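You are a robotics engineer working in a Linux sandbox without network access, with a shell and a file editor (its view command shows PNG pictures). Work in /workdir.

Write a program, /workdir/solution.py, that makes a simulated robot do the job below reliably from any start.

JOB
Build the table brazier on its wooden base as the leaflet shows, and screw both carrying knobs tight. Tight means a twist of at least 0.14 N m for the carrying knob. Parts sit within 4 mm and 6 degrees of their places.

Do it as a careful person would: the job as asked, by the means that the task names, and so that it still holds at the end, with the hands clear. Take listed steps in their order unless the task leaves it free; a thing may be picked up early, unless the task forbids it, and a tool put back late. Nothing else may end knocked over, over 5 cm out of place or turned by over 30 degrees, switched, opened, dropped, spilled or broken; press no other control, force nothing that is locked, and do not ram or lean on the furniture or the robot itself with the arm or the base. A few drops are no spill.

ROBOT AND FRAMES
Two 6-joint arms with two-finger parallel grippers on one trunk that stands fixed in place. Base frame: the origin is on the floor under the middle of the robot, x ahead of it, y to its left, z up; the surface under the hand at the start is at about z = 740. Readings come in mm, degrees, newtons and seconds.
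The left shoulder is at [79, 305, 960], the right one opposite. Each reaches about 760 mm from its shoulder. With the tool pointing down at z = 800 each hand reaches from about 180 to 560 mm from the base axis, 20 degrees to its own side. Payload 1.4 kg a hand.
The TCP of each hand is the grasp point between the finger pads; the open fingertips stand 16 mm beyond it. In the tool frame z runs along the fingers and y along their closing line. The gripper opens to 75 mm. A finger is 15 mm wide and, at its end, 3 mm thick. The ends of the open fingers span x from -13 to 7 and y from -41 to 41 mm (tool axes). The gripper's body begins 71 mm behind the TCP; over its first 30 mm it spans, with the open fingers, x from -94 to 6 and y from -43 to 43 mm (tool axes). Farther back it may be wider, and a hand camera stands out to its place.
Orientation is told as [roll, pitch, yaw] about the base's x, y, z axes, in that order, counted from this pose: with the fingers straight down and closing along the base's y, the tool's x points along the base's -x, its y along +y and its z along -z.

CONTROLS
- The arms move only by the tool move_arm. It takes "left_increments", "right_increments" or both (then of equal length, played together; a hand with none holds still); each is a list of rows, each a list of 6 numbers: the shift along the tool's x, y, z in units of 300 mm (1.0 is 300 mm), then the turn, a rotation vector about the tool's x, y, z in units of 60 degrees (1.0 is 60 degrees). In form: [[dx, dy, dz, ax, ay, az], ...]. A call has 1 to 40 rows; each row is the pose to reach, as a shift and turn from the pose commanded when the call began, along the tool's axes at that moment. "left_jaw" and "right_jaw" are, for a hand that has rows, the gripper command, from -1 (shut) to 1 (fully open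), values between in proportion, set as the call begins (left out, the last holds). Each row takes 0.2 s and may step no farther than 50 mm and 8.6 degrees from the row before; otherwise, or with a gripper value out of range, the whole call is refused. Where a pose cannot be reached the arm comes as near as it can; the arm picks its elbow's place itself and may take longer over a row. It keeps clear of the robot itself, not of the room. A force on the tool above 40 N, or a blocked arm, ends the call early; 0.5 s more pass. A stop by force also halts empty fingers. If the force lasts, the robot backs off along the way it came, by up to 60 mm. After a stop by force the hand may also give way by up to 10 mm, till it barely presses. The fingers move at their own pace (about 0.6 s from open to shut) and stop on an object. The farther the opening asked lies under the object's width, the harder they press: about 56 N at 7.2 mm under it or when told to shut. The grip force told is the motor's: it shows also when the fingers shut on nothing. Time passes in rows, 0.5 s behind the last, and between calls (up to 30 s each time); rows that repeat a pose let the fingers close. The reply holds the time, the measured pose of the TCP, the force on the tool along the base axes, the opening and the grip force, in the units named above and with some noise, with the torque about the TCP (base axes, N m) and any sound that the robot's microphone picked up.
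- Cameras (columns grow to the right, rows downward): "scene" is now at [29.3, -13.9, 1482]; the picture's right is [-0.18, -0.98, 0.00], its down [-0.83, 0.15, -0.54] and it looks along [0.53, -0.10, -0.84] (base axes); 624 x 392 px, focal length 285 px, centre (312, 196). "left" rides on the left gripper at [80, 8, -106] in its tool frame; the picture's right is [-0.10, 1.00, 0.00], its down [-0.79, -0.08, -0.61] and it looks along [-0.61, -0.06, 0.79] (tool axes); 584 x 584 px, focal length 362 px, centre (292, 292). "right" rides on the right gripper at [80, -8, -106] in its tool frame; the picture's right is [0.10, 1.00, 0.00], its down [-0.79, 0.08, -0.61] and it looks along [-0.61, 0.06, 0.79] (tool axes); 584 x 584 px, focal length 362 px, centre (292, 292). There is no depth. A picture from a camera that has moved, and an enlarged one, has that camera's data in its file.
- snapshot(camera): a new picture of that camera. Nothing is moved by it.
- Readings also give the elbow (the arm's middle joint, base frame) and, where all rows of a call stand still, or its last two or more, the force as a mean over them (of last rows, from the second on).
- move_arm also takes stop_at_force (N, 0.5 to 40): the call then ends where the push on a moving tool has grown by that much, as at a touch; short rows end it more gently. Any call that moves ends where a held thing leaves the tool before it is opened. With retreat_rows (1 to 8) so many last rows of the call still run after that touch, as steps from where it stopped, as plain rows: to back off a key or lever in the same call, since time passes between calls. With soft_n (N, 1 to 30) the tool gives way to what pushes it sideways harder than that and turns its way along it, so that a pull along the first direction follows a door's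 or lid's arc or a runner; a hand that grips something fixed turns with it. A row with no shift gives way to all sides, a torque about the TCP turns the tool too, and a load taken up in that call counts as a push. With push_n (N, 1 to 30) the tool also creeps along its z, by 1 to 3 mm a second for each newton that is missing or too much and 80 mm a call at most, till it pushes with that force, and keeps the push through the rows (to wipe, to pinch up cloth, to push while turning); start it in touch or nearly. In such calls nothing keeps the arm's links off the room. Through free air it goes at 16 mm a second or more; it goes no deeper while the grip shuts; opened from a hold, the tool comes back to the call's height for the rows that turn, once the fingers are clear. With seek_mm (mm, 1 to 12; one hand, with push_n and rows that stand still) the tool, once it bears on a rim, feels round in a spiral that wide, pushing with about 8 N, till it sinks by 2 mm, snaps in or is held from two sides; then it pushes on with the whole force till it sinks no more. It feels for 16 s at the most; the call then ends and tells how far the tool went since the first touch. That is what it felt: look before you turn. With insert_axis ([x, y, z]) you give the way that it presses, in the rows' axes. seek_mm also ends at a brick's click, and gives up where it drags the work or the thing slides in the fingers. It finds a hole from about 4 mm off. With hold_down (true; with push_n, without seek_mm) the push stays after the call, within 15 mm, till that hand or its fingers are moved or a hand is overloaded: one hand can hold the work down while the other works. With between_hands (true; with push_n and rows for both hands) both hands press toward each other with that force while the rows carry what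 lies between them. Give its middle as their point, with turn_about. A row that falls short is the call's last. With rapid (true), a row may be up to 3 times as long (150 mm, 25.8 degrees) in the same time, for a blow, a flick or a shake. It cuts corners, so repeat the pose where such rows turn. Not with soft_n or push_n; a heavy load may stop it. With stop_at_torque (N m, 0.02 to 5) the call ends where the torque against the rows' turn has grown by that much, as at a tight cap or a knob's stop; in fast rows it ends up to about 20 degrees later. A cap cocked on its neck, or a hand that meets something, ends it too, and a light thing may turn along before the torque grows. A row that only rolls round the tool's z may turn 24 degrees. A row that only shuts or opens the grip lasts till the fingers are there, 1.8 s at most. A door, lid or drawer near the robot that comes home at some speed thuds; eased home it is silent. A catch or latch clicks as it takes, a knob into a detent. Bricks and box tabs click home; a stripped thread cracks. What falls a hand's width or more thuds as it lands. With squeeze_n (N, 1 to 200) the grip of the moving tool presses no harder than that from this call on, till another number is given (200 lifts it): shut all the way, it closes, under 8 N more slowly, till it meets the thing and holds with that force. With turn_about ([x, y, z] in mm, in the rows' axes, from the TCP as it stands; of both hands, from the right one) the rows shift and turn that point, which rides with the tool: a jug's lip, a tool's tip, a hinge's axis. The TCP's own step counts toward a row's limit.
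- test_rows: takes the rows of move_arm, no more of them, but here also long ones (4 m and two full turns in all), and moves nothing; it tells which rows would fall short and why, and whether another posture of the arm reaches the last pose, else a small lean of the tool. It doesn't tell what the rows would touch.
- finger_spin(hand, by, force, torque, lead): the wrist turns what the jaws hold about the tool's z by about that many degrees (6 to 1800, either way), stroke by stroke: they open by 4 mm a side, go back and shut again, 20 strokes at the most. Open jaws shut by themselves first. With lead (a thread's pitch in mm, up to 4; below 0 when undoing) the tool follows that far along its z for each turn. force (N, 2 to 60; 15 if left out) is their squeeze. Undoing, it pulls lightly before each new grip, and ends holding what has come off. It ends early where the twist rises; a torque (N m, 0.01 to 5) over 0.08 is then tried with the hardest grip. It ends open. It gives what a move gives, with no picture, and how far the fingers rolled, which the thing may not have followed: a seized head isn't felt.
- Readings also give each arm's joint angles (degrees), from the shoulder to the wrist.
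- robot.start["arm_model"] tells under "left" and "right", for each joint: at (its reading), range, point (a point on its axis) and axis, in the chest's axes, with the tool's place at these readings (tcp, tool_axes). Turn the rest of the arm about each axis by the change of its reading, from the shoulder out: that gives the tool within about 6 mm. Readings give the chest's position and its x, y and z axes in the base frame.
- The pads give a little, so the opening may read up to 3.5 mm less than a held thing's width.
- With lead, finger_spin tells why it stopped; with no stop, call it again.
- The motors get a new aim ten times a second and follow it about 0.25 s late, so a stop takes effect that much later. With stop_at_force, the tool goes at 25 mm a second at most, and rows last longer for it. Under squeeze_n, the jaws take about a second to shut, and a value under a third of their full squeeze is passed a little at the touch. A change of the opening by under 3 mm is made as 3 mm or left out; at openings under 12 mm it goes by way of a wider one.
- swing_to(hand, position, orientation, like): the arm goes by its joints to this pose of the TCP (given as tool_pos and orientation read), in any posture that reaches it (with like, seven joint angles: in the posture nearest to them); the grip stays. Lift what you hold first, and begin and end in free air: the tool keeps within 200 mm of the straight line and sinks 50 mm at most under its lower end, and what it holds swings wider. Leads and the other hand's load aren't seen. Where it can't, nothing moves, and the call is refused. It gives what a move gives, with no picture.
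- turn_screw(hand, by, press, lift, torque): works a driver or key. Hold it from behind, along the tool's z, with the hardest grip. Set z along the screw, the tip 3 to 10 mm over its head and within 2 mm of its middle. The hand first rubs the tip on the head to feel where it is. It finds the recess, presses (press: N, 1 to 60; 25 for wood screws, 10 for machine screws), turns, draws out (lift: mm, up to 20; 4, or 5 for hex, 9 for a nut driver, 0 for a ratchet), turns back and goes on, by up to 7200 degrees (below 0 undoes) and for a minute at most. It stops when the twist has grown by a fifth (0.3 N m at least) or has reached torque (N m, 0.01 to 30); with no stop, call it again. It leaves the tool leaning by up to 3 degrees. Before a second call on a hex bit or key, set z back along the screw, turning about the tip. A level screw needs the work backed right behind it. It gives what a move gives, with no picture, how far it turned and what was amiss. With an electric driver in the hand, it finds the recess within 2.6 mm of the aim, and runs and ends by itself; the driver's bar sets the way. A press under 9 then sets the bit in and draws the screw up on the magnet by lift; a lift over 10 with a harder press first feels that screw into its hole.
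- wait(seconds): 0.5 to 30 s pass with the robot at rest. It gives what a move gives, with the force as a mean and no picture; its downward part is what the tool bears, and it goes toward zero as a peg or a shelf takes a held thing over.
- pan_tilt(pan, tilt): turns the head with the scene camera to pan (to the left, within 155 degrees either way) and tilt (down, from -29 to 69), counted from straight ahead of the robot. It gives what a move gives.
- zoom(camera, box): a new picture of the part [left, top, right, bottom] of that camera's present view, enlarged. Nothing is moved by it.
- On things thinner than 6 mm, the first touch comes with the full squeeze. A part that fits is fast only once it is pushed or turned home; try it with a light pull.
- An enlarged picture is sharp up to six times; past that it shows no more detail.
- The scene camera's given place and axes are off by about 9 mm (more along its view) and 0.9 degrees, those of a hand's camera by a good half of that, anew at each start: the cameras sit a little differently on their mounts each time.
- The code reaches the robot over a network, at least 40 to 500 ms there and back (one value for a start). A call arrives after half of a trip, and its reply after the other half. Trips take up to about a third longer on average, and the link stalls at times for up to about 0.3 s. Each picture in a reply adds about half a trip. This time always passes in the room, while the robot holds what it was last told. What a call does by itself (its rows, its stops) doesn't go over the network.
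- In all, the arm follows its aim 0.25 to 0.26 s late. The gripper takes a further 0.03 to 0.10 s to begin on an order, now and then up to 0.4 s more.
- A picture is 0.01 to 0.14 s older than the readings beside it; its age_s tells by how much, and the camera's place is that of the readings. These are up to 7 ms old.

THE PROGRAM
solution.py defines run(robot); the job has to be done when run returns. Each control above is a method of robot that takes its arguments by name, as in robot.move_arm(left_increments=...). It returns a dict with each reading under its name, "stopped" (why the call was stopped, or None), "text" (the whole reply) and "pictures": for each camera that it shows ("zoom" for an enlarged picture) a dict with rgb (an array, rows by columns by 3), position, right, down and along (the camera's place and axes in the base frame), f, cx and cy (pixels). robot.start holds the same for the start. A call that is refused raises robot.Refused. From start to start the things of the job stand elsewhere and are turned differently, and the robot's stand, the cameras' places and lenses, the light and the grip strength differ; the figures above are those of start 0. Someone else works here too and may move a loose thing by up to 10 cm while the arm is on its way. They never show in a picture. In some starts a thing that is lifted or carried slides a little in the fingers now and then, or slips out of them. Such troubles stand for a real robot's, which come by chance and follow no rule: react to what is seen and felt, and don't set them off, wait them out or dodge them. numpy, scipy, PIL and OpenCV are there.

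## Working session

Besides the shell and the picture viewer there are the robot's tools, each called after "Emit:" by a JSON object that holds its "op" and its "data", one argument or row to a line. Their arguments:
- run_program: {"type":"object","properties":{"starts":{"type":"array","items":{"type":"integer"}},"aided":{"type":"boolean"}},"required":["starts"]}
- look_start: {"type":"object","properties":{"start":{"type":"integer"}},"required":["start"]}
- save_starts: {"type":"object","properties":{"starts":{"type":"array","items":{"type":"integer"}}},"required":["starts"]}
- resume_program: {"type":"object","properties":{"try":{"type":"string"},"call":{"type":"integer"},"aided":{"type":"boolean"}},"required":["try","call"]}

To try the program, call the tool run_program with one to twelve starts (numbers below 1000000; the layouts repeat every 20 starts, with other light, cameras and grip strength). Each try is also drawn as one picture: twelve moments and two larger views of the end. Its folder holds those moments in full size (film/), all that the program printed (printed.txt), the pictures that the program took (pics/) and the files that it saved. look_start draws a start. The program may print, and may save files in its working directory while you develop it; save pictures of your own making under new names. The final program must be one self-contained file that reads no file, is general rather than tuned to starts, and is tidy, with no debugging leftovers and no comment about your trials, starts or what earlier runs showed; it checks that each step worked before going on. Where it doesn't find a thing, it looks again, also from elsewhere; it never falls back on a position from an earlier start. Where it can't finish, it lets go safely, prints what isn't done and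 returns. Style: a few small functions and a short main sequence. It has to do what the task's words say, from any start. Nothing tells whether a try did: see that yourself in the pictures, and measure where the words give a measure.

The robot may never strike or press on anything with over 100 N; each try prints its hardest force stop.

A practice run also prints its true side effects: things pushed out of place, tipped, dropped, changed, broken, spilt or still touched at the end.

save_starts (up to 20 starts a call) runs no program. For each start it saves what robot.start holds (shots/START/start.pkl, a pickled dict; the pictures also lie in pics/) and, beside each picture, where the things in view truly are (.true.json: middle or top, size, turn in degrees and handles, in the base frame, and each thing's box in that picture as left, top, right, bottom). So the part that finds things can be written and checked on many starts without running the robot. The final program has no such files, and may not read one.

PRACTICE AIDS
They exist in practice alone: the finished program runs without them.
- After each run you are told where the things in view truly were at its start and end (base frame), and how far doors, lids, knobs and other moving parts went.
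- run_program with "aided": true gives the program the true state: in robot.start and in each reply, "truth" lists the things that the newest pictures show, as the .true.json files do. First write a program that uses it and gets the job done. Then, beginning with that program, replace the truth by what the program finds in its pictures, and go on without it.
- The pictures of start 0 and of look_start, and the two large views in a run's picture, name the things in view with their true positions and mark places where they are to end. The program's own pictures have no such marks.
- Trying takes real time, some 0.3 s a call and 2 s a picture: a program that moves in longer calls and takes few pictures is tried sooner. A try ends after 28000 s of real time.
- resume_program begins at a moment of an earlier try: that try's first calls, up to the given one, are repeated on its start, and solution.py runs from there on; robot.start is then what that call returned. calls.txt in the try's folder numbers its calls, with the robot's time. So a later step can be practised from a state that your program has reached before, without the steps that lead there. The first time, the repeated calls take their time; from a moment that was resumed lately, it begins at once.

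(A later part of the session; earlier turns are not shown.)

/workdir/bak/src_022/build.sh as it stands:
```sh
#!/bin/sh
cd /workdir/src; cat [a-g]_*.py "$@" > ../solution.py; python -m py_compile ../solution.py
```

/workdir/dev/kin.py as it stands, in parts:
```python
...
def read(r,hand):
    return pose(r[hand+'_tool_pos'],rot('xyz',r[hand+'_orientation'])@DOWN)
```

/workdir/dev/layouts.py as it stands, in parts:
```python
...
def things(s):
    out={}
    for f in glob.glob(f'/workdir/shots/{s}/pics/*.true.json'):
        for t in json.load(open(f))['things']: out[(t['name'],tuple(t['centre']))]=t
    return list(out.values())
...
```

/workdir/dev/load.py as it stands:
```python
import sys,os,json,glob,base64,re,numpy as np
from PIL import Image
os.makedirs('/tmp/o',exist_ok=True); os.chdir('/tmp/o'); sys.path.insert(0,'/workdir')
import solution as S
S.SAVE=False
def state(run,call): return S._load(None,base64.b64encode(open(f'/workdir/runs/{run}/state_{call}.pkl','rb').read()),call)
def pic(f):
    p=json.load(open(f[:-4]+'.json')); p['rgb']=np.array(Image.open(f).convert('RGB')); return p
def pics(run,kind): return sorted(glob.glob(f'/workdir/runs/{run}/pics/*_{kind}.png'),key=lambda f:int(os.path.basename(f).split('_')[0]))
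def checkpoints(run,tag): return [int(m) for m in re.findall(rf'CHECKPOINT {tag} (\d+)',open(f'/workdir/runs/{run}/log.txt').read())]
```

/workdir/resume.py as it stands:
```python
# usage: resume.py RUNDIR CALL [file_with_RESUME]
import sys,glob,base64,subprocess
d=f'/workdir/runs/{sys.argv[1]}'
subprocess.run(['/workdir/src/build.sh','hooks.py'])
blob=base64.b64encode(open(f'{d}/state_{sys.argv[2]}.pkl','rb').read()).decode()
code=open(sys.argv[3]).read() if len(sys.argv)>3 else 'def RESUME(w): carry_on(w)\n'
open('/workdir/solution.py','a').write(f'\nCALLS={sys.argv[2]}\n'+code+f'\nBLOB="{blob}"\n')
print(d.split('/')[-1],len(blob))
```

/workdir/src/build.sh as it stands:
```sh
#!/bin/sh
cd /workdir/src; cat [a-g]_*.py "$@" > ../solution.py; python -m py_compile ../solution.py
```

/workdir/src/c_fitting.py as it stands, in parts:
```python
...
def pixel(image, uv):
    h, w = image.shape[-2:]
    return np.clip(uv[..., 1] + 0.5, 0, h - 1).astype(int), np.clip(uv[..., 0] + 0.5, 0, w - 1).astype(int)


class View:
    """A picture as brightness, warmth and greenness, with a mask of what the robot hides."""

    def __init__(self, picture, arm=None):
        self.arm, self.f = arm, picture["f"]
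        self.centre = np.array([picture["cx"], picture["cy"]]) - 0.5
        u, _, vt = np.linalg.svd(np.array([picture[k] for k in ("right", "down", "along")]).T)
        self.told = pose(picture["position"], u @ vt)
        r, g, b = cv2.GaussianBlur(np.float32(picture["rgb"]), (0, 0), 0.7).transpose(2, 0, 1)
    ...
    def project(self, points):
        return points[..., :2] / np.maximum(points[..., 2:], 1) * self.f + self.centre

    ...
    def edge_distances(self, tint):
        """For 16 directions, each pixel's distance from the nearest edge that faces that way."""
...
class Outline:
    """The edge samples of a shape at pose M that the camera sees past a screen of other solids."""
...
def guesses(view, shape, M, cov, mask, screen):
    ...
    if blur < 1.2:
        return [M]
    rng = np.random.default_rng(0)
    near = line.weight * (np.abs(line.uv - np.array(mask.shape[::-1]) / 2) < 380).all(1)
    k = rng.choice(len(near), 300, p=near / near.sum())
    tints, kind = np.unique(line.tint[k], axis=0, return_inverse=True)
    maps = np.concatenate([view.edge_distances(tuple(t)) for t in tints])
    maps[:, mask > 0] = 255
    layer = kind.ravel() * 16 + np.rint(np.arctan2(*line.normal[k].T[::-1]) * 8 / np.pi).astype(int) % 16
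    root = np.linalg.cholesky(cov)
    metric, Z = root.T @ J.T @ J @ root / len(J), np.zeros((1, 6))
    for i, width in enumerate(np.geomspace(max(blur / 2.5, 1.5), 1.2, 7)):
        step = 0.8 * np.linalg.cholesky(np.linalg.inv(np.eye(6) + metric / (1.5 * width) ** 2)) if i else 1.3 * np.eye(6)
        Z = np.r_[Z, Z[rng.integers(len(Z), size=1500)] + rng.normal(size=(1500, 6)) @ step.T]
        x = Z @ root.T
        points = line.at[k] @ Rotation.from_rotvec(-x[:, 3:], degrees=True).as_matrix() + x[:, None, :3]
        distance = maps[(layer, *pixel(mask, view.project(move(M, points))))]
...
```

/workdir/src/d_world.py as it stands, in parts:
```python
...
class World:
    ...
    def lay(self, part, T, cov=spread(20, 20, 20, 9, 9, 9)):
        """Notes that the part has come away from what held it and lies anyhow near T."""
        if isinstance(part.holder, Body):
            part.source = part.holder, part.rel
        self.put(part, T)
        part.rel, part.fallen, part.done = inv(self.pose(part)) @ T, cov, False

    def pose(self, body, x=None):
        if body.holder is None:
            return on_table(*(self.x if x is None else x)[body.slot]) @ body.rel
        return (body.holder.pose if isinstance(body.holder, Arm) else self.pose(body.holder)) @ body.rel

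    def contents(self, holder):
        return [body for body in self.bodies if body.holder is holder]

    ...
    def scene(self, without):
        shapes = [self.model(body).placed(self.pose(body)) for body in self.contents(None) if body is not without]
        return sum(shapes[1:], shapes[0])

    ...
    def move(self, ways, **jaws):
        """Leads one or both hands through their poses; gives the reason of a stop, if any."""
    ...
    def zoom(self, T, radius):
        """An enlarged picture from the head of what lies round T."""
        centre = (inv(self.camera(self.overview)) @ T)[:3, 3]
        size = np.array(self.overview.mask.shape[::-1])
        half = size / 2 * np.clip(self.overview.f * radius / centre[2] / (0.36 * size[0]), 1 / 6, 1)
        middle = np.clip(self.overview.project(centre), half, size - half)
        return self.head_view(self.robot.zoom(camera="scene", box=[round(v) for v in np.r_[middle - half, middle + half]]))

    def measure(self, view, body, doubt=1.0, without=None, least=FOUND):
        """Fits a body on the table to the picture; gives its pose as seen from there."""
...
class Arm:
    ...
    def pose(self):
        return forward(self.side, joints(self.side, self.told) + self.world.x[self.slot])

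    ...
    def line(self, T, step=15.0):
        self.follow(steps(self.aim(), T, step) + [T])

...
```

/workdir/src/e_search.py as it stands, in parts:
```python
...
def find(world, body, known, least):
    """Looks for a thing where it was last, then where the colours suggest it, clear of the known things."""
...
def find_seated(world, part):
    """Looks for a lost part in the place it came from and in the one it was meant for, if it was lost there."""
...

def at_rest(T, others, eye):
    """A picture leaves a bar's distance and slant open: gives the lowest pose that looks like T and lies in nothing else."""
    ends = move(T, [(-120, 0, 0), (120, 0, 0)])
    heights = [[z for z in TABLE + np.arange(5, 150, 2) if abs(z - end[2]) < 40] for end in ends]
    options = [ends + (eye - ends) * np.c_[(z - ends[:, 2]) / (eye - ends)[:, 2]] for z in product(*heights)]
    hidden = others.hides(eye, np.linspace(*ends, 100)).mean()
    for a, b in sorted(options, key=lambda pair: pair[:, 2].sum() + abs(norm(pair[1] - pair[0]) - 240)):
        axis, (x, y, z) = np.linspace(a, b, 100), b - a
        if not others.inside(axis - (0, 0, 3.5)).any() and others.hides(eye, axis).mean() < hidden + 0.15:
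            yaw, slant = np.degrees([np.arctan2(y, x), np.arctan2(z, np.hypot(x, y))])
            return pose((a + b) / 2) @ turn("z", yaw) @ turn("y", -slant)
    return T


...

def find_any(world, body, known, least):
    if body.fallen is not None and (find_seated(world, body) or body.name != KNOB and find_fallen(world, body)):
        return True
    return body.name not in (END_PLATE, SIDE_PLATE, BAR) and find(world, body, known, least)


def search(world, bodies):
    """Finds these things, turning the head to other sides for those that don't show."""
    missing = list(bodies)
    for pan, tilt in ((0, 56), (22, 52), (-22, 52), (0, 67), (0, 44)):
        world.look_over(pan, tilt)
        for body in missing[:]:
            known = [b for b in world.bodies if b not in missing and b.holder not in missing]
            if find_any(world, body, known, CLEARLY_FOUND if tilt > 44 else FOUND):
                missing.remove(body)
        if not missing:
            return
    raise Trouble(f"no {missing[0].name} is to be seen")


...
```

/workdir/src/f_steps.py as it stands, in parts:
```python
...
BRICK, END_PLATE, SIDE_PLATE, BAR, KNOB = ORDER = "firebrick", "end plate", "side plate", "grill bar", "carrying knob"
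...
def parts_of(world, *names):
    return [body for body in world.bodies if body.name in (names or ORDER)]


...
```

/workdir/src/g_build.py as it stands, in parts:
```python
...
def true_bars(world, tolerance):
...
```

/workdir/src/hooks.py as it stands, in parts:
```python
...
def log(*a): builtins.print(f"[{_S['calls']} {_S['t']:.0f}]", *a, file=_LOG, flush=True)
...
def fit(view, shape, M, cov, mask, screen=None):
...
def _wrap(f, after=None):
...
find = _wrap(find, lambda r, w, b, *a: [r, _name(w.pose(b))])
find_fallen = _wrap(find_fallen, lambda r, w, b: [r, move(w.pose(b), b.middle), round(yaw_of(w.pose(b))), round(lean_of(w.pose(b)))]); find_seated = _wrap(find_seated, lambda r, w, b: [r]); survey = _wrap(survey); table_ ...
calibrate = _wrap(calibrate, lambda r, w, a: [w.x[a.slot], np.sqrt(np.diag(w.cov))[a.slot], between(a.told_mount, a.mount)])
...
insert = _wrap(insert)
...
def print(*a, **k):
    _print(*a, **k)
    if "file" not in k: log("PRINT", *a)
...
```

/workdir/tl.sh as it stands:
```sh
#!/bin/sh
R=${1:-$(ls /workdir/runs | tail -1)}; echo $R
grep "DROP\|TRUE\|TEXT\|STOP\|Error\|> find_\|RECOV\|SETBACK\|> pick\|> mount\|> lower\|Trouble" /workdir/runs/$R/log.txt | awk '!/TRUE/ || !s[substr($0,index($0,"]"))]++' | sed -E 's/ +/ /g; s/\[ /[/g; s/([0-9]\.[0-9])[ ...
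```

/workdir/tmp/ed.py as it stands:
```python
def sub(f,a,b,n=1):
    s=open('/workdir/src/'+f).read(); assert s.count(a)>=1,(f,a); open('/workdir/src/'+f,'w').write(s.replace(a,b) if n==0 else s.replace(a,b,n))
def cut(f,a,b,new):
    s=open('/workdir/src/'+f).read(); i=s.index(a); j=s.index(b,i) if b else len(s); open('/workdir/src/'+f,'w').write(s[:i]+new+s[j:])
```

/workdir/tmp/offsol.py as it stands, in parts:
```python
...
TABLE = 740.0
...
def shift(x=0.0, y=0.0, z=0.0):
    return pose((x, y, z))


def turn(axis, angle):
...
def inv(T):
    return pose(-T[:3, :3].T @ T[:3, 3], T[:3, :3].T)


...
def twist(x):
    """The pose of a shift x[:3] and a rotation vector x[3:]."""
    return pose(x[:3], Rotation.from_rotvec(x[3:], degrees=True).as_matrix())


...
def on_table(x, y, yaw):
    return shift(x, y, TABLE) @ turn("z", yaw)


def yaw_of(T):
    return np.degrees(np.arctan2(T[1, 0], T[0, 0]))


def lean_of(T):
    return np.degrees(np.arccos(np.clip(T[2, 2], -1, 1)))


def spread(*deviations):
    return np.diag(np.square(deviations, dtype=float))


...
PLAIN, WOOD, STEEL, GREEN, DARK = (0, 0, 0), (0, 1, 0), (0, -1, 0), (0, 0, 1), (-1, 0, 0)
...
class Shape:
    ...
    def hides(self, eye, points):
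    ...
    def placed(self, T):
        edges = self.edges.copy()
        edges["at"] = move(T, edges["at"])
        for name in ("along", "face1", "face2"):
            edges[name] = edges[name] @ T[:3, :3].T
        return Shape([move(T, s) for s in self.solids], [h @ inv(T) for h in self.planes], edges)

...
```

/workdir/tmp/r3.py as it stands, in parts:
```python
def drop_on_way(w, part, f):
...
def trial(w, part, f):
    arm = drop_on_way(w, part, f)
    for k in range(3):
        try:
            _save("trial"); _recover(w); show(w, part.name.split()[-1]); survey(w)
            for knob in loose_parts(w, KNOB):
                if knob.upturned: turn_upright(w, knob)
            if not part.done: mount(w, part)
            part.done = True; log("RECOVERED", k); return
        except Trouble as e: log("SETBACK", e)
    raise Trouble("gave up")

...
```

```bash
cd /workdir; cp tmp/drop.py tmp/r3.py; cat >> tmp/r3.py <<'E'

def RESUME(w):
    B = parts_of(w, BAR)
    for part, f in ((B[0], 0.2), (B[1], 0.12), (B[2], 0.42), (B[3], 0.66), (B[4], 0.85), (B[5], 1.0)):
        trial(w, part, f)
    true_bars(w, 2.4)
E
python resume.py 022_start52 432 tmp/r3.py
```

```text
022_start52 194888
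```

Emit:
{"op": "resume_program", "data": {
  "try": "022_start52",
  "call": 432,
  "aided": true
}}

```text
start 52: the program ran to its end; ended at 977 s after 126 calls; force stops 0; side effects: none; picture: runs/031_start52/film.png
truly, at the start (base frame, mm): brazier base middle [519.0, -24.0, 763.0], turned -91.0 degrees; firebrick middle [335.0, 277.0, 751.0], turned 107.0 degrees; firebrick middle [328.0, 116.0, 751.0], turned -120.0 degrees; firebrick middle [315.0, -229.0, 751.0], turned 110.0 degrees; firebrick middle [363.0, -403.0, 751.0], turned -51.0 degrees; notched end plate middle [475.0, 358.0, 792.0], turned -111.0 degrees; side plate middle [561.0, 326.0, 781.0], turned -111.0 degrees; notched end plate middle [518.0, 342.0, 792.0], turned -111.0 degrees; side plate middle [604.0, 310.0, 781.0], turned -111.0 degrees; grill bar middle [459.0, -368.0, 767.0], turned -83.0 degrees; grill bar middle [499.0, -363.0, 767.0], turned -83.0 degrees; grill bar middle [538.0, -358.0, 767.0], turned -83.0 degrees; grill bar middle [578.0, -353.0, 767.0], turned -83.0 degrees; grill bar middle [618.0, -348.0, 767.0], turned -83.0 degrees; grill bar middle [658.0, -343.0, 767.0], turned -83.0 degrees; carrying knob middle [349.0, -47.0, 758.0], turned 32.0 degrees
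truly, at the end (base frame, mm): brazier base middle [373.0, 36.0, 763.0], turned -88.0 degrees; firebrick middle [405.0, 89.0, 775.0], turned 92.0 degrees; firebrick middle [336.0, 86.0, 775.0], turned -88.0 degrees; firebrick middle [409.0, -15.0, 775.0], turned -87.0 degrees; firebrick middle [341.0, -16.0, 775.0], turned 92.0 degrees; notched end plate middle [378.0, -70.0, 806.0], turned -178.0 degrees; side plate middle [447.0, 38.0, 805.0], turned 92.0 degrees; notched end plate middle [369.0, 141.0, 806.0], turned 2.0 degrees; side plate middle [300.0, 33.0, 805.0], turned -88.0 degrees; grill bar middle [431.0, 37.0, 846.0], turned 92.0 degrees; grill bar middle [508.0, -355.0, 771.0], turned -74.0 degrees; grill bar middle [538.0, -358.0, 767.0], turned -83.0 degrees; grill bar middle [578.0, -353.0, 767.0], turned -83.0 degrees; grill bar middle [618.0, -348.0, 767.0], turned -83.0 degrees; grill bar middle [657.0, -343.0, 767.0], turned -83.0 degrees; carrying knob middle [331.0, 488.0, 758.0], turned 33.0 degrees
Traceback (most recent call last):
  File "solution.py", line 1078, in reach_for
    T = world.locate(arm.look(), part, doubt=6)
  File "solution.py", line 612, in locate
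    return self.locate_in(view, self.measure(view, part.holder, doubt), part, part.play)
           ~~~~~~~~~~~~~~^^^^^^^^^^^^^^^^^^^^^^^^^^^^^^^^^^^^^^^^^^^^^^^^^^^^^^^^^^^^^^^
  File "solution.py", line 629, in locate_in
    raise Trouble(f"a {part.name} is not on the {holder.name}")
<run_path>.Trouble: a grill bar is not on the bar rack
```

```bash
cd /workdir; ./tl.sh | grep -v "\-83.0\|846.0"
```

```text
031_start52
[447 771] -> pick 9.3 [-0.5 0. -0.8 0. 16. 0. ]
[449 774] TEXT heard: thud
[449 774] DROPPED grill bar 0.2 of 47 rows at [468.3 -318.4 887.9]
[457 788] TRUE grill bar [469.0, -279.0, 769.0] -56.0 117
[462 790] -> find_seated False
[463 790] -> find_fallen True [457.4 -324.9 812. ] -64 30
[468 816] SETBACK a fallen grill bar is not where it was expected
[481 832] -> find_seated False
[482 832] -> find_fallen True [469.7 -325.3 790. ] -71 20
[495 869] SETBACK a grill bar was not gripped
[504 885] TRUE grill bar [475.0, -271.0, 768.0] -85.0 164
[509 886] -> find_seated False
[510 886] -> find_fallen True [464.7 -280.1 767. ] -85 9
[536 934] -> pick 8.9 [-0.1 0. -11.1 0. 15.5 0. ]
[550 959] -> lower 3.7 [-0.2 0.1 3.7 -0.3 -0.2 -0.1] aim [0. 57.5]
[555 965] -> mount [-0.1 0.2 0.1 0. 0. 0.1]
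[555 965] RECOVERED 2
 raise Trouble(f"a {part.name} is not on the {holder.name}")
<run_path>.Trouble: a grill bar is not on the bar rack
```

```bash
cd /workdir; cat > dev/t17.py <<'E'
from load import *
import cv2
cases=[('031_start52',449,(469,-279,769),-56),('030_start52',577,(435,-43,856),52),('030_start52',511,(490,-271,768),-43),('030_start52',447,(478,-170,745),4)]
ims=[]
for run,c,at,yaw in cases:
    L=open(f'/workdir/runs/{run}/log.txt').read().split('\n')
    k=next(i for i,l in enumerate(L) if f'CHECKPOINT trial {c}' in l)
    n=next(int(l.split()[0][1:]) for l in L[k:] if '-> find_fallen' in l)
    calls=[l.split() for l in open(f'/workdir/runs/{run}/calls.txt')]
    z=[int(l[0]) for l in calls if len(l)>3 and l[3]=='zoom' and int(l[0])>432]
    f=pics(run,'zoom'); print(run,n,len(z),len(f),f[len(f)-len(z)+z.index(n)])
    ims.append(pic(f[len(f)-len(z)+z.index(n)])['rgb'])
Image.fromarray(np.vstack([np.hstack(ims[:2]),np.hstack(ims[2:])])).save('/workdir/tmp/m.png')
E
cd dev; python t17.py
```

```text
031_start52 463 18 18 /workdir/runs/031_start52/pics/513_zoom.png
030_start52 592 30 30 /workdir/runs/030_start52/pics/646_zoom.png
030_start52 525 30 30 /workdir/runs/030_start52/pics/577_zoom.png
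030_start52 461 30 30 /workdir/runs/030_start52/pics/511_zoom.png
```

View /workdir/tmp/m.png

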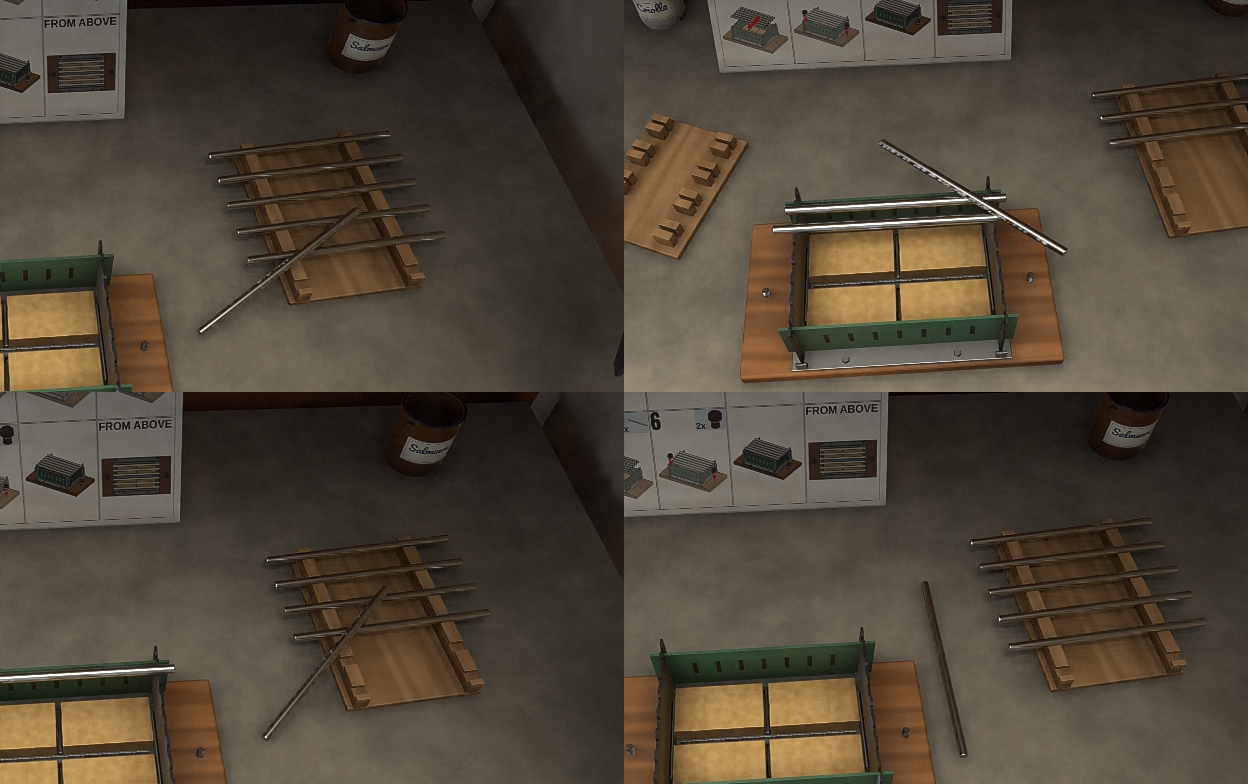

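```bash
cd /workdir; python - <<'E'
import sys; sys.path.insert(0,'tmp')
from ed import *
cut('e_search.py','def at_rest','def find_any','''def view_of_loss(world, part):
    """A picture of where the part was lost, the other things as one shape, and a mask over their edges."""
    view = world.zoom(world.pose(part) @ pose(part.middle), part.half[0] + 110)
    mask, others = view.mask.copy(), world.scene(without=part)
    for uv in Outline(view, others, inv(world.camera(view)), view.mask, None).uv:
        cv2.circle(mask, np.int32(uv.round()), 2, 1, -1)
    return view, others, mask


def resting_axes(others, places):
    """Points along the axes of bars that have come to rest at these places (x, y, yaw) on the other things."""
    heights = np.full((500, 800), TABLE, np.float32)
    for corners in sorted(others.solids, key=lambda solid: solid[:, 2].max()):
        cv2.fillConvexPoly(heights, cv2.convexHull(np.int32(corners[:, 1::-1] / 2 + (400.5, 0.5))), corners[:, 2].max())
    along, slants = np.linspace(-120, 120, 61, dtype=np.float32), np.linspace(-0.5, 0.5, 51)
    x, y = (places[:, k, None] + f(np.radians(places[:, 2:])) * along for k, f in enumerate((np.cos, np.sin)))
    below = cv2.dilate(heights, np.ones((2, 2)))[pixel(heights, np.dstack([y / 2 + 400, x / 2]))]
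    middles = np.array([(below - np.float32(slant) * along).max(1) for slant in slants])
    return np.dstack([x, y, 5 + middles.min(0)[:, None] + slants[middles.argmin(0), None] * along])[:, ::2]


def find_fallen_bar(world, bar):
    """Tries many ways in which a lost bar may have come to rest, for the one with edges along both its sides."""
    view, others, mask = view_of_loss(world, bar)
    distances, last, rng = view.edge_distances(PLAIN), world.pose(bar), np.random.default_rng()
    places = (*last[:2, 3], yaw_of(last)) + rng.normal(size=(100000, 3)) * (65, 65, 45)
    for width in (3, 2.5, 2, 1.5, 1.2, 1, 1):
        axes = resting_axes(others, places)
        X = move(inv(world.camera(view)), axes)
        uv = view.project(X)
        across = (uv[:, -1:] - uv[:, :1])[..., ::-1] * (1, -1)
        layer = np.rint(np.arctan2(across[..., 1], across[..., 0]) * 8 / np.pi).astype(int) % 16
        across = across / norm(across, axis=2)[..., None] * 5 * view.f / X[..., 2:]
        sides = [pixel(mask, uv + across * sign) for sign in (1, -1)]
        score = np.mean([np.where(mask[at], 0.25, np.exp(-0.5 * (distances[(layer, *at)] / width) ** 2)) for at in sides], (0, 2))
        best, top = axes[score.argmax()], places[np.argsort(-score)[:60]]
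        places = np.r_[top, np.repeat(top, 100, 0) + rng.normal(size=(6000, 3)) * (1.5, 1.5, 0.6) * width]
    if score.max() > 0.5:
        x, y, z = best[-1] - best[0]
        yaw, slant = np.degrees([np.arctan2(y, x), np.arctan2(z, np.hypot(x, y))])
        world.lay(bar, pose(best.mean(0)) @ turn("z", yaw) @ turn("y", -slant), spread(0.5, 4, 0.5, 0.1, 0.2, 2))
    world.dbg = score.max()
    return score.max() > 0.5


def find_fallen(world, part):
    """Fits a lost brick or plate from many poses below the place where it was lost."""
    view, others, mask = view_of_loss(world, part)
    last, camera, rng, fits = world.pose(part), world.camera(view), np.random.default_rng(), []
    for _ in range(40):
        angles = rng.normal(size=3) * (15 if part.name == BRICK else 35, 12, 10)
        centre = on_table(*move(last, part.middle)[:2], yaw_of(last)) @ shift(z=rng.uniform(5, last[2, 3] - TABLE + 25))
        guess = inv(camera) @ centre @ twist(np.r_[0, 0, 0, angles]) @ pose(-part.middle)
        M, left, share = fit(view, part.shape, guess, spread(25, 25, 15, 7, 7, 6), mask)
        shown = Outline(view, part.shape, M, mask, others.placed(inv(camera @ M))).weight.sum()
        fits.append((share * np.sqrt(shown / (Outline(view, part.shape, M, 0 * mask, None).weight.sum() + 1)), camera @ M, left))
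    share, T, left = max(fits, key=lambda result: result[0])
    if share > 0.4:
        world.lay(part, T, left + spread(4, 4, 4, 1.5, 1.5, 1.5))
    return share > 0.4


''')
cut('e_search.py','def find_any','def search','''def find_any(world, body, known, least):
    if body.fallen is not None:
        finder = find_fallen_bar if body.name == BAR else find_fallen
        if find_seated(world, body) or body.name != KNOB and finder(world, body):
            return True
    return body.name not in (END_PLATE, SIDE_PLATE, BAR) and find(world, body, known, least)


''')
sub('hooks.py','find_fallen = _wrap(find_fallen, lambda r, w, b:','_ff = lambda r, w, b:')
sub('hooks.py','round(lean_of(w.pose(b)))]); find_seated','round(lean_of(w.pose(b))), getattr(w, "dbg", 0) * 100]\nfind_fallen = _wrap(find_fallen, _ff); find_fallen_bar = _wrap(find_fallen_bar, _ff); find_seated')
E
src/build.sh hooks.py; cat > dev/t17.py <<'E'
from load import *
import time
cases=[('031_start52',449,513,(469,-279,769),-56),('030_start52',577,646,(435,-43,856),52),('030_start52',511,577,(490,-271,768),-43),('030_start52',447,511,(478,-170,745),4)]
for run,c,n,at,yaw in cases:
  for rep in range(3):
    w=state(run,c); bar=next(a.load for a in w.arms.values() if a.load); w.lay(bar,w.pose(bar))
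    v=S.View(pic(f'/workdir/runs/{run}/pics/{n}_zoom.png')); w.zoom=lambda *a: v
    for b in w.contents(None):
        if b.name in('base','bar rack'):
            try: w.measure(v,b,4)
            except S.Trouble: pass
    t=time.time(); r=S.find_fallen_bar(w,bar); T=w.pose(bar)
    print(run,r,round(w.dbg,2),(T[:3,3]-at).round(1),round((S.yaw_of(T)-yaw+90)%180-90,1),round(S.lean_of(T)),f'{time.time()-t:.1f}s',end=' | ')
    other=[b for b in S.parts_of(w,S.KNOB)][0]; other.shape=bar.shape; other.half=bar.half; w.lay(other,T)
    print('neg',S.find_fallen_bar(w,other),round(w.dbg,2))
E
cd dev; python t17.py
```

```text
031_start52 True 0.9 [ 15.6 -86.1   2.5] -27.7 0 2.6s | neg True 0.88
031_start52 True 0.9 [ 15.8 -86.2   2.5] -27.7 0 2.4s | neg True 0.88
031_start52 True 0.91 [ 15.5 -86.    2.5] -27.9 0 2.7s | neg True 0.88
030_start52 True 0.89 [ 78.9  10.9 -95.2] -4.0 7 3.0s | neg True 0.99
030_start52 True 0.89 [ 75.    4.7 -96.5] -4.0 7 3.1s | neg True 0.99
030_start52 True 0.89 [ 79.1  10.8 -95.2] -4.2 7 3.0s | neg True 0.99
030_start52 True 0.92 [-4.1 -9.   0.6] -0.7 10 3.2s | neg True 0.86
030_start52 True 0.92 [-4.  -9.1  0.6] -0.6 10 3.2s | neg True 0.87
030_start52 True 0.91 [-4.1 -9.1  0.6] -0.6 10 3.1s | neg True 0.87
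030_start52 True 1.0 [-5.3 -8.1  0. ] -1.0 0 3.2s | neg True 0.88
030_start52 True 1.0 [-4.7 -8.2  0. ] -1.0 0 3.0s | neg True 0.71
030_start52 True 1.0 [-4.7 -8.1  0. ] -1.0 0 2.2s | neg True 0.88
```

```bash
cd /workdir; python - <<'E'
import sys; sys.path.insert(0,'tmp')
from ed import *
cut('e_search.py','def view_of_loss','def resting_axes','''def view_of_loss(world, part):
    """A picture of where the part was lost, the other things as one shape, and their outline in it."""
    view, others = world.zoom(world.pose(part) @ pose(part.middle), part.half[0] + 110), world.scene(without=part)
    return view, others, Outline(view, others, inv(world.camera(view)), view.mask, None)


''')
cut('e_search.py','def find_fallen_bar','def find_fallen(','''def find_fallen_bar(world, bar):
    """Tries many ways in which a lost bar may have come to rest, for the one with new edges along both its sides."""
    view, others, known = view_of_loss(world, bar)
    distances, camera, last = view.edge_distances(PLAIN).copy(), world.camera(view), world.pose(bar)
    for uv, layer, k in ((uv, layer, k) for uv, layer in zip(known.uv, heading(known.normal)) for k in (-1, 0, 1)):
        cv2.circle(distances[(layer + k) % 8], np.int32(uv.round()), 4, 99, -1)
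    rng = np.random.default_rng()
    places = (*last[:2, 3], yaw_of(last)) + rng.normal(size=(100000, 3)) * (55, 55, 45)
    for width in (3, 2.5, 2, 1.5, 1.2, 1, 1):
        axes = resting_axes(others, places)
        X = move(inv(camera), axes)
        uv = view.project(X)
        across = (uv[:, -1:] - uv[:, :1])[..., ::-1] * (1, -1)
        length = norm(across, axis=2)
        sides = [pixel(view.mask, uv + across / length[..., None] * side * view.f / X[..., 2:]) for side in (5, -5)]
        seen = np.exp(-0.5 * (np.max([distances[(heading(across) % 8, *at)] for at in sides], 0) / (1.5 * width)) ** 2)
        top = np.argsort(-((seen - 0.3) * length).sum(1))[:1000]
        seen = seen[top] * ~others.hides(camera[:3, 3], axes[top].reshape(-1, 3)).reshape(len(top), -1)
        order = np.argsort(-((seen - 0.3) * length[top]).sum(1))[:60]
        best, share, places = axes[top[order[0]]], seen[order[0]].mean(), places[top[order]]
        places = np.r_[places, np.repeat(places, 100, 0) + rng.normal(size=(6000, 3)) * (1.5, 1.5, 0.6) * width]
    if share > 0.5:
        x, y, z = best[-1] - best[0]
        yaw, slant = np.degrees([np.arctan2(y, x), np.arctan2(z, np.hypot(x, y))])
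        world.lay(bar, pose(best.mean(0)) @ turn("z", yaw) @ turn("y", -slant), spread(0.5, 4, 0.5, 0.1, 0.2, 2))
    world.dbg = share
    return share > 0.5


''')
sub('e_search.py','''    view, others, mask = view_of_loss(world, part)
    last, camera, rng, fits = world.pose(part), world.camera(view), np.random.default_rng(), []
''','''    view, others, known = view_of_loss(world, part)
    last, camera, mask, rng, fits = world.pose(part), world.camera(view), view.mask.copy(), np.random.default_rng(), []
    for uv in known.uv:
        cv2.circle(mask, np.int32(uv.round()), 2, 1, -1)
''')
sub('c_fitting.py','''class View:''','''def heading(normal):
    """Which of 16 directions an edge faces."""
    return np.rint(np.arctan2(normal[..., 1], normal[..., 0]) * 8 / np.pi).astype(int) % 16


class View:''')
sub('c_fitting.py','np.rint(np.arctan2(*line.normal[k].T[::-1]) * 8 / np.pi).astype(int) % 16','heading(line.normal[k])')
E
src/build.sh hooks.py; cd dev; sed -i 's/range(3)/range(2)/' t17.py; python t17.py
```

```text
031_start52 True 0.99 [-5.4 -8.3  2.4] -0.7 11 3.5s | neg True 0.51
031_start52 True 0.99 [-5.4 -8.2  2.4] -0.7 11 3.6s | neg True 0.52
030_start52 True 0.7 [-74.9  95.1  -0.7] 78.8 1 3.1s | neg True 0.61
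030_start52 True 0.67 [-96.9 112.2  -9.3] -89.3 7 2.6s | neg True 0.62
030_start52 True 1.0 [-4.1 -8.7 -0.1] -1.2 10 3.7s | neg True 0.51
030_start52 True 1.0 [-3.9 -8.7 -0.1] -1.3 10 3.9s | neg False 0.48
030_start52 True 1.0 [-5.2 -8.2  0. ] -0.7 0 4.2s | neg True 0.66
030_start52 True 1.0 [-6.2 -8.5  0. ] -0.9 0 4.2s | neg True 0.66
```

```bash
cd /workdir/dev; cat > t18.py <<'E'
from load import *
import cv2
w=state('030_start52',577); bar=next(a.load for a in w.arms.values() if a.load); w.lay(bar,w.pose(bar))
v=S.View(pic(f'/workdir/runs/030_start52/pics/646_zoom.png')); w.zoom=lambda *a: v
w.measure(v,w.base,4); others=w.scene(bar); print(w.pose(bar)[:3,3],S.yaw_of(w.pose(bar)))
P=np.array([[433-d*.62,-49-d*.79,51] for d in (-20,-10,0,5,10,20,30)])
ax=S.resting_axes(others,P); print(ax[:,[0,15,-1],2].round())
im=v.rgb.copy()
for p in v.project(S.move(S.inv(w.camera(v)),ax[4])): cv2.circle(im,np.int32(p),1,(0,255,0),-1)
d=v.edge_distances(S.PLAIN)[3]; im[d==0]=(255,0,0)
Image.fromarray(im[120:300,220:480]).resize((780,540)).save('/workdir/tmp/m.png')
E
python t18.py
```

```text
[412.6 -13.5 886.8] 68.65071574211726
[[910. 850. 790.]
 [914. 854. 794.]
 [856. 856. 856.]
 [856. 856. 856.]
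 [856. 856. 856.]
 [856. 856. 856.]
 [856. 856. 856.]]
```

View /workdir/tmp/m.png

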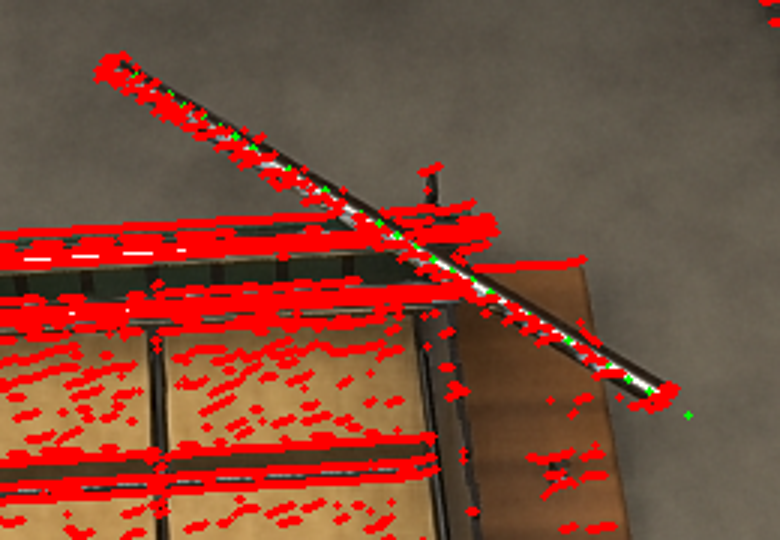

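```bash
cd /workdir/dev; cat >> t18.py <<'E'
X=S.move(S.inv(w.camera(v)),ax[2:5]); uv=v.project(X); across=(uv[:,-1:]-uv[:,:1])[...,::-1]*(1,-1); L=np.linalg.norm(across,axis=2)
D=v.edge_distances(S.PLAIN); print(S.heading(across).ravel(),L.ravel())
for s in (5,-5): print(D[(S.heading(across)%8,*S.pixel(v.mask,uv+across/L[...,None]*s*v.f/X[...,2:]))][0])
print(others.hides(w.camera(v)[:3,3],ax[2]).astype(int))
S.find_fallen_bar(w,bar); print(w.dbg,w.pose(bar)[:3,3])
E
python t18.py
```

```text
[412.6 -13.5 886.8] 68.65071574211726
[[910. 850. 790.]
 [914. 854. 794.]
 [856. 856. 856.]
 [856. 856. 856.]
 [856. 856. 856.]
 [856. 856. 856.]
 [856. 856. 856.]]
[5 5 5] [214.9 215.9 216.9]
[1 0 0 1 1 0 1 2 0 1 0 1 0 0 0 0 0 1 2 1 0 0 0 0 1 0 1 1 0 0 0]
[0 0 0 0 0 0 0 0 0 0 0 0 1 0 0 0 0 0 0 1 0 0 0 1 0 1 1 1 0 2 1]
[0 0 0 0 0 0 0 0 0 0 0 0 0 0 0 0 0 0 0 0 0 0 0 0 0 0 0 0 0 0 0]
0.7025980989584323 [360.6  52.7 855.3]
```

```bash
cd /workdir; python - <<'E'
import sys; sys.path.insert(0,'tmp')
from ed import *
cut('e_search.py','        top = np.argsort(-((seen','        places = np.r_[places, np.repeat','''        top = np.argsort(-((seen - 0.3) * length).sum(1))[:5000]
        top = top[np.sort(np.unique(places[top] // (20, 20, 8), axis=0, return_index=True)[1])][:300]
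        seen = seen[top] * ~others.hides(camera[:3, 3], axes[top].reshape(-1, 3)).reshape(len(top), -1)
        order = np.argsort(-((seen - 0.3) * length[top]).sum(1))[:100]
        best, share, places = axes[top[order[0]]], seen[order[0]].mean(), places[top[order]]
''')
sub('e_search.py','np.repeat(places, 100, 0) + rng.normal(size=(6000, 3)) * (1.5, 1.5, 0.6) * width]','np.repeat(places, 150, 0) + rng.normal(size=(150 * len(places), 3)) * (1.5, 1.5, 0.6) * width]')
sub('e_search.py','np.int32(uv.round()), 4, 99, -1)','np.int32(uv.round()), 5, 99, -1)')
sub('e_search.py','share > 0.5','share > 0.7',0)
E
src/build.sh hooks.py; cd dev; sed -i 's/range(2)/range(3)/' t17.py; python t17.py
```

```text
031_start52 True 0.99 [-5.3 -8.6  1.6] -0.7 11 2.5s | neg False 0.48
031_start52 True 0.99 [-5.3 -8.6  1.6] -0.8 11 2.6s | neg False 0.51
031_start52 True 0.99 [-5.1 -8.6  1.6] -0.9 11 2.7s | neg False 0.49
030_start52 False 0.69 [-22.4  29.5  30.8] 16.7 1 2.9s | neg False 0.59
030_start52 False 0.69 [-22.4  29.5  30.8] 16.7 1 2.9s | neg False 0.6
030_start52 False 0.69 [-22.4  29.5  30.8] 16.7 1 2.5s | neg False 0.62
030_start52 True 1.0 [-3.9 -8.8 -0.1] -1.3 10 2.4s | neg False 0.48
030_start52 True 1.0 [-4.  -8.7 -0.1] -1.3 10 2.5s | neg False 0.5
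030_start52 True 1.0 [-4.  -8.7 -0.1] -1.3 10 2.3s | neg False 0.5
030_start52 True 0.99 [-8.4 -8.3  0. ] -0.8 0 2.5s | neg True 0.8
030_start52 True 0.99 [-8.8 -8.2  0. ] -0.8 0 2.6s | neg True 0.73
030_start52 True 1.0 [-5.2 -8.1  0. ] -1.0 0 2.9s | neg False 0.65
```

```bash
cd /workdir; python - <<'E'
import sys; sys.path.insert(0,'tmp')
from ed import *
cut('e_search.py','        seen = np.exp(-0.5 * (np.max','        top = np.argsort(-((seen','''        distance = np.max([distances[(heading(across) % 8, *at)] for at in sides], 0)
        seen = np.where(distance == 255, 0.3, np.exp(-0.5 * (distance / (1.5 * width)) ** 2))
''')
sub('e_search.py','5, 99, -1)','5, 255, -1)')
sub('e_search.py','share > 0.7','share > 0.65',0)
E
src/build.sh hooks.py; cd dev; python t17.py
```

```text
031_start52 True 0.99 [-5.2 -8.9  1.6] -0.7 11 2.8s | neg False 0.51
031_start52 True 0.99 [-5.2 -8.7  1.6] -0.8 11 2.6s | neg False 0.51
031_start52 True 0.98 [-5.8 -8.7  1.6] -0.3 11 2.8s | neg False 0.48
030_start52 True 0.7 [-75.2  95.3  -0.7] 79.1 1 3.0s | neg False 0.59
030_start52 True 0.7 [-80.3 101.8  -0.9] 79.4 1 3.0s | neg False 0.58
030_start52 True 0.7 [-74.9  95.7  -0.7] 79.4 1 3.0s | neg False 0.58
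030_start52 True 1.0 [-4.  -8.8 -0.1] -1.3 10 2.6s | neg False 0.52
030_start52 True 1.0 [-4.2 -7.7 -0.1] -0.8 10 2.7s | neg False 0.5
030_start52 True 1.0 [-4.1 -8.6 -0.1] -1.0 10 2.8s | neg False 0.52
030_start52 True 1.0 [-4.8 -8.3  0. ] -0.7 0 2.9s | neg True 0.69
030_start52 True 1.0 [-5.1 -8.2  0. ] -0.9 0 2.9s | neg False 0.61
030_start52 True 0.99 [-8.5 -8.5  0. ] -0.9 0 3.0s | neg False 0.64
```

```bash
cd /workdir/dev; cat >> t18.py <<'E'
view,others,known=S.view_of_loss(w,bar); D=D.copy()
for uv0,layer in zip(known.uv,S.heading(known.normal)):
    for k in (-1,0,1): cv2.circle(D[(layer+k)%8],np.int32(uv0.round()),5,255,-1)
for s in (5,-5): print(D[(S.heading(across)%8,*S.pixel(v.mask,uv+across/L[...,None]*s*v.f/X[...,2:]))][0])
im=v.rgb.copy(); im[D[5]==255]//=3; im[D[5]==0]=(255,0,0)
for p in v.project(S.move(S.inv(w.camera(v))@w.pose(bar),np.linspace((-120,0,0),(120,0,0),31))): cv2.circle(im,np.int32(p),1,(0,255,0),-1)
Image.fromarray(im[120:390,120:480]).resize((720,540)).save('/workdir/tmp/m.png')
E
python t18.py | tail -4
```

```text
[0 0 0 0 0 0 0 0 0 0 0 0 0 0 0 0 0 0 0 0 0 0 0 0 0 0 0 0 0 0 0]
0.6969386178910334 [359.4  52.3 855.3]
[  1   0   0   1   1   0   1   2   0 255 255 255 255 255 255 255 255 255   2   1   0   0   0   0   1   0   1   1   0   0   0]
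[  0   0   0   0   0   0   0   0   0 255 255 255 255 255 255 255   0   0   0   1   0   0   0   1   0   1   1   1   0   2   1]
```

View /workdir/tmp/m.png

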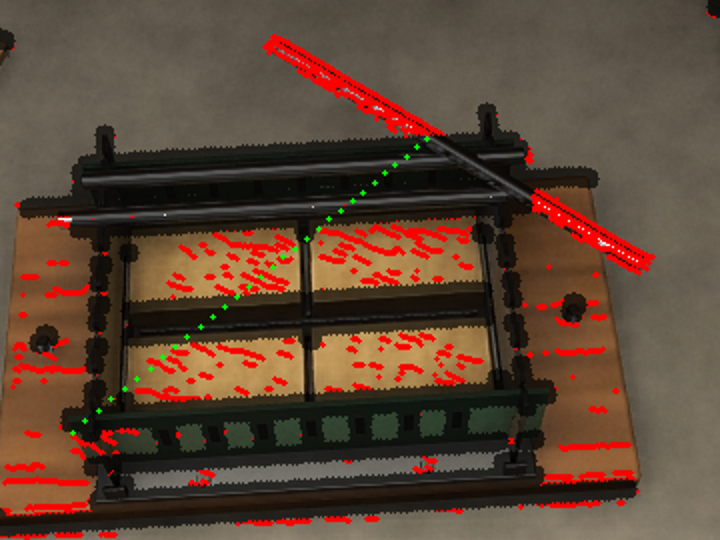

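```bash
cd /workdir; python - <<'E'
import sys; sys.path.insert(0,'tmp')
from ed import *
cut('e_search.py','        sides = [pixel(view.mask, uv','        top = np.argsort(-((seen','''        beside = [pixel(view.mask, uv + across / length[..., None] * side * view.f / X[..., 2:]) for side in (5, -5, 14, -14)]
        distance = np.array([distances[(heading(across) % 8, *at)] for at in beside])
        near = np.exp(-0.5 * (distance / (1.5 * width)) ** 2)
        seen = np.where((distance[:2] == 255).any(0), 0.3, near[:2].min(0) - 0.6 * near[2:].mean(0))
''')
sub('e_search.py','share > 0.65','share > 0.55',0)
E
src/build.sh hooks.py; cd dev; python t17.py
```

```text
031_start52 True 0.77 [-5.7 -8.8  1.6] -0.1 11 3.3s | neg False 0.46
031_start52 True 0.77 [-5.8 -8.4  1.6] -0.1 11 3.4s | neg False 0.46
031_start52 True 0.76 [-5.9 -8.2  0.8] -0.4 11 3.5s | neg False 0.43
030_start52 True 0.76 [-2.4 -6.7 -0. ] -0.3 0 3.3s | neg False 0.41
030_start52 True 0.76 [-2.1 -6.3 -0. ] -0.5 0 3.1s | neg False 0.42
030_start52 True 0.75 [-2.8 -6.9 -0. ] -0.3 0 3.2s | neg False 0.43
030_start52 True 0.8 [-5.8 -7.1 -0.1] -0.7 10 3.4s | neg False 0.51
030_start52 True 0.8 [-3.9 -8.4 -0.1] -0.5 10 3.3s | neg False 0.51
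030_start52 True 0.8 [-5.7 -6.9 -0.1] -0.8 10 2.7s | neg False 0.51
030_start52 True 0.92 [-7.6 -7.1  0. ] -0.7 0 2.8s | neg False 0.36
030_start52 True 0.92 [-8.6 -7.5  0. ] -0.4 0 3.2s | neg False 0.37
030_start52 True 0.92 [-1.6 -7.4  0. ] -0.9 0 3.3s | neg False 0.37
```

```bash
cd /workdir; python - <<'E'
s=open('tmp/drop.py').read()
s=s.replace('''    arm = drop_on_way(w, part, f)
    for k in range(3):''','''    try: drop_on_way(w, part, f)
    except Trouble as e: log("SETBACK before drop", e)
    for k in range(3):''')
open('tmp/drop.py','w').write(s)
E
cp tmp/drop.py tmp/r3.py; cat >> tmp/r3.py <<'E'

def RESUME(w):
    B = parts_of(w, BAR)
    for part, f in ((B[0], 0.2), (B[1], 0.12), (B[2], 0.42), (B[3], 0.66), (B[4], 0.85), (B[5], 1.0)):
        trial(w, part, f)
    true_bars(w, 2.4)
E
python resume.py 022_start52 432 tmp/r3.py
```

```text
022_start52 194888
```

Emit:
{"op": "resume_program", "data": {
  "try": "022_start52",
  "call": 432,
  "aided": true
}}

```text
start 52: the program ran to its end; ended at 1159 s after 253 calls; force stops 0; side effects: none; picture: runs/032_start52/film.png
truly, at the start (base frame, mm): brazier base middle [519.0, -24.0, 763.0], turned -91.0 degrees; firebrick middle [335.0, 277.0, 751.0], turned 107.0 degrees; firebrick middle [328.0, 116.0, 751.0], turned -120.0 degrees; firebrick middle [315.0, -229.0, 751.0], turned 110.0 degrees; firebrick middle [363.0, -403.0, 751.0], turned -51.0 degrees; notched end plate middle [475.0, 358.0, 792.0], turned -111.0 degrees; side plate middle [561.0, 326.0, 781.0], turned -111.0 degrees; notched end plate middle [518.0, 342.0, 792.0], turned -111.0 degrees; side plate middle [604.0, 310.0, 781.0], turned -111.0 degrees; grill bar middle [459.0, -368.0, 767.0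], turned -83.0 degrees; grill bar middle [499.0, -363.0, 767.0], turned -83.0 degrees; grill bar middle [538.0, -358.0, 767.0], turned -83.0 degrees; grill bar middle [578.0, -353.0, 767.0], turned -83.0 degrees; grill bar middle [618.0, -348.0, 767.0], turned -83.0 degrees; grill bar middle [658.0, -343.0, 767.0], turned -83.0 degrees; carrying knob middle [349.0, -47.0, 758.0], turned 32.0 degrees
truly, at the end (base frame, mm): brazier base middle [373.0, 36.0, 763.0], turned -88.0 degrees; firebrick middle [405.0, 89.0, 775.0], turned 92.0 degrees; firebrick middle [336.0, 86.0, 775.0], turned -88.0 degrees; firebrick middle [409.0, -15.0, 775.0], turned -87.0 degrees; firebrick middle [341.0, -16.0, 775.0], turned 92.0 degrees; notched end plate middle [378.0, -70.0, 806.0], turned -178.0 degrees; side plate middle [447.0, 38.0, 805.0], turned 92.0 degrees; notched end plate middle [369.0, 141.0, 806.0], turned 2.0 degrees; side plate middle [300.0, 33.0, 805.0], turned -88.0 degrees; grill bar middle [431.0, 43.0, 846.0], turned -88.0 degrees; grill bar middle [408.0, 37.0, 846.0], turned 92.0 degrees; grill bar middle [522.0, -179.0, 745.0], turned -16.0 degrees; grill bar middle [579.0, -352.0, 767.0], turned -83.0 degrees; grill bar middle [619.0, -348.0, 767.0], turned -83.0 degrees; grill bar middle [659.0, -343.0, 767.0], turned -83.0 degrees; carrying knob middle [331.0, 488.0, 758.0], turned 33.0 degrees
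Traceback (most recent call last):
  File "solution.py", line 1764, in run
    try: RESUME(_load(robot, BLOB, CALLS)) if "RESUME" in globals() else _run(robot)
         ~~~~~~^^^^^^^^^^^^^^^^^^^^^^^^^^^
  File "solution.py", line 1803, in RESUME
    trial(w, part, f)
    ~~~~~^^^^^^^^^^^^
  File "solution.py", line 1798, in trial
    raise Trouble("gave up")
<run_path>.Trouble: gave up
```

```bash
cd /workdir; ./tl.sh | grep -v "\-83.0\|846.0\|> lower\|seated F"
```

```text
032_start52
[446 769] -> pick 9.3 [-0. 0. -0.4 0. 15.9 0. ]
[448 773] TEXT heard: thud
[448 773] DROPPED grill bar 0.2 of 47 rows at [465.4 -318.7 885.7]
[462 788] -> find_fallen_bar True [444.6 -321.5 771.5] 97 0 86.2
[477 819] -> pick 8.9 [-2.5 0. -9.1 0. 16. 0. ]
[498 848] -> mount [0. 0.1 0.1 0. -0. 0.1]
[498 848] RECOVERED 0
[511 873] -> pick 9.3 [0.1 0. -0.2 0. 8.1 0. ]
[513 876] TEXT heard: thud
[513 876] DROPPED grill bar 0.1 of 42 rows at [491.9 -364.3 884.5]
[527 892] -> find_seated True
[540 919] STOP stopped in row 6 (right hand): the held thing left the tool; the commanded pose is now the measured one
[540 919] SETBACK the right arm stopped: stopped in row 6 (right hand): the held thing left the tool; the commanded pose is now the measured
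[554 935] -> find_seated True
[572 966] -> pick 9.3 [0.7 0. -1.5 0. 8.2 0. ]
[595 998] -> mount [0.1 0.3 -0.1 -0. -0. -0.2]
[595 998] RECOVERED 1
[608 1022] -> pick 9.5 [-0.1 0. -1.6 0. -0.1 0. ]
[610 1027] DROPPED grill bar 0.4 of 36 rows at [508.6 -204.3 886.4]
[619 1044] TRUE grill bar [522.0, -179.0, 745.0] -16.0 157
[625 1046] -> find_fallen_bar True [295.7 -140.5 766.2] -8 0 79.7
[630 1064] SETBACK a fallen grill bar is not where it was expected
[644 1079] -> find_fallen_bar True [240.1 -228.3 745. ] -90 0 94.8
[658 1110] SETBACK a grill bar was not gripped
[673 1129] -> find_fallen_bar True [239.9 -243.8 745. ] -91 0 94.7
[685 1159] SETBACK a grill bar was not gripped
 raise Trouble("gave up")
<run_path>.Trouble: gave up
```

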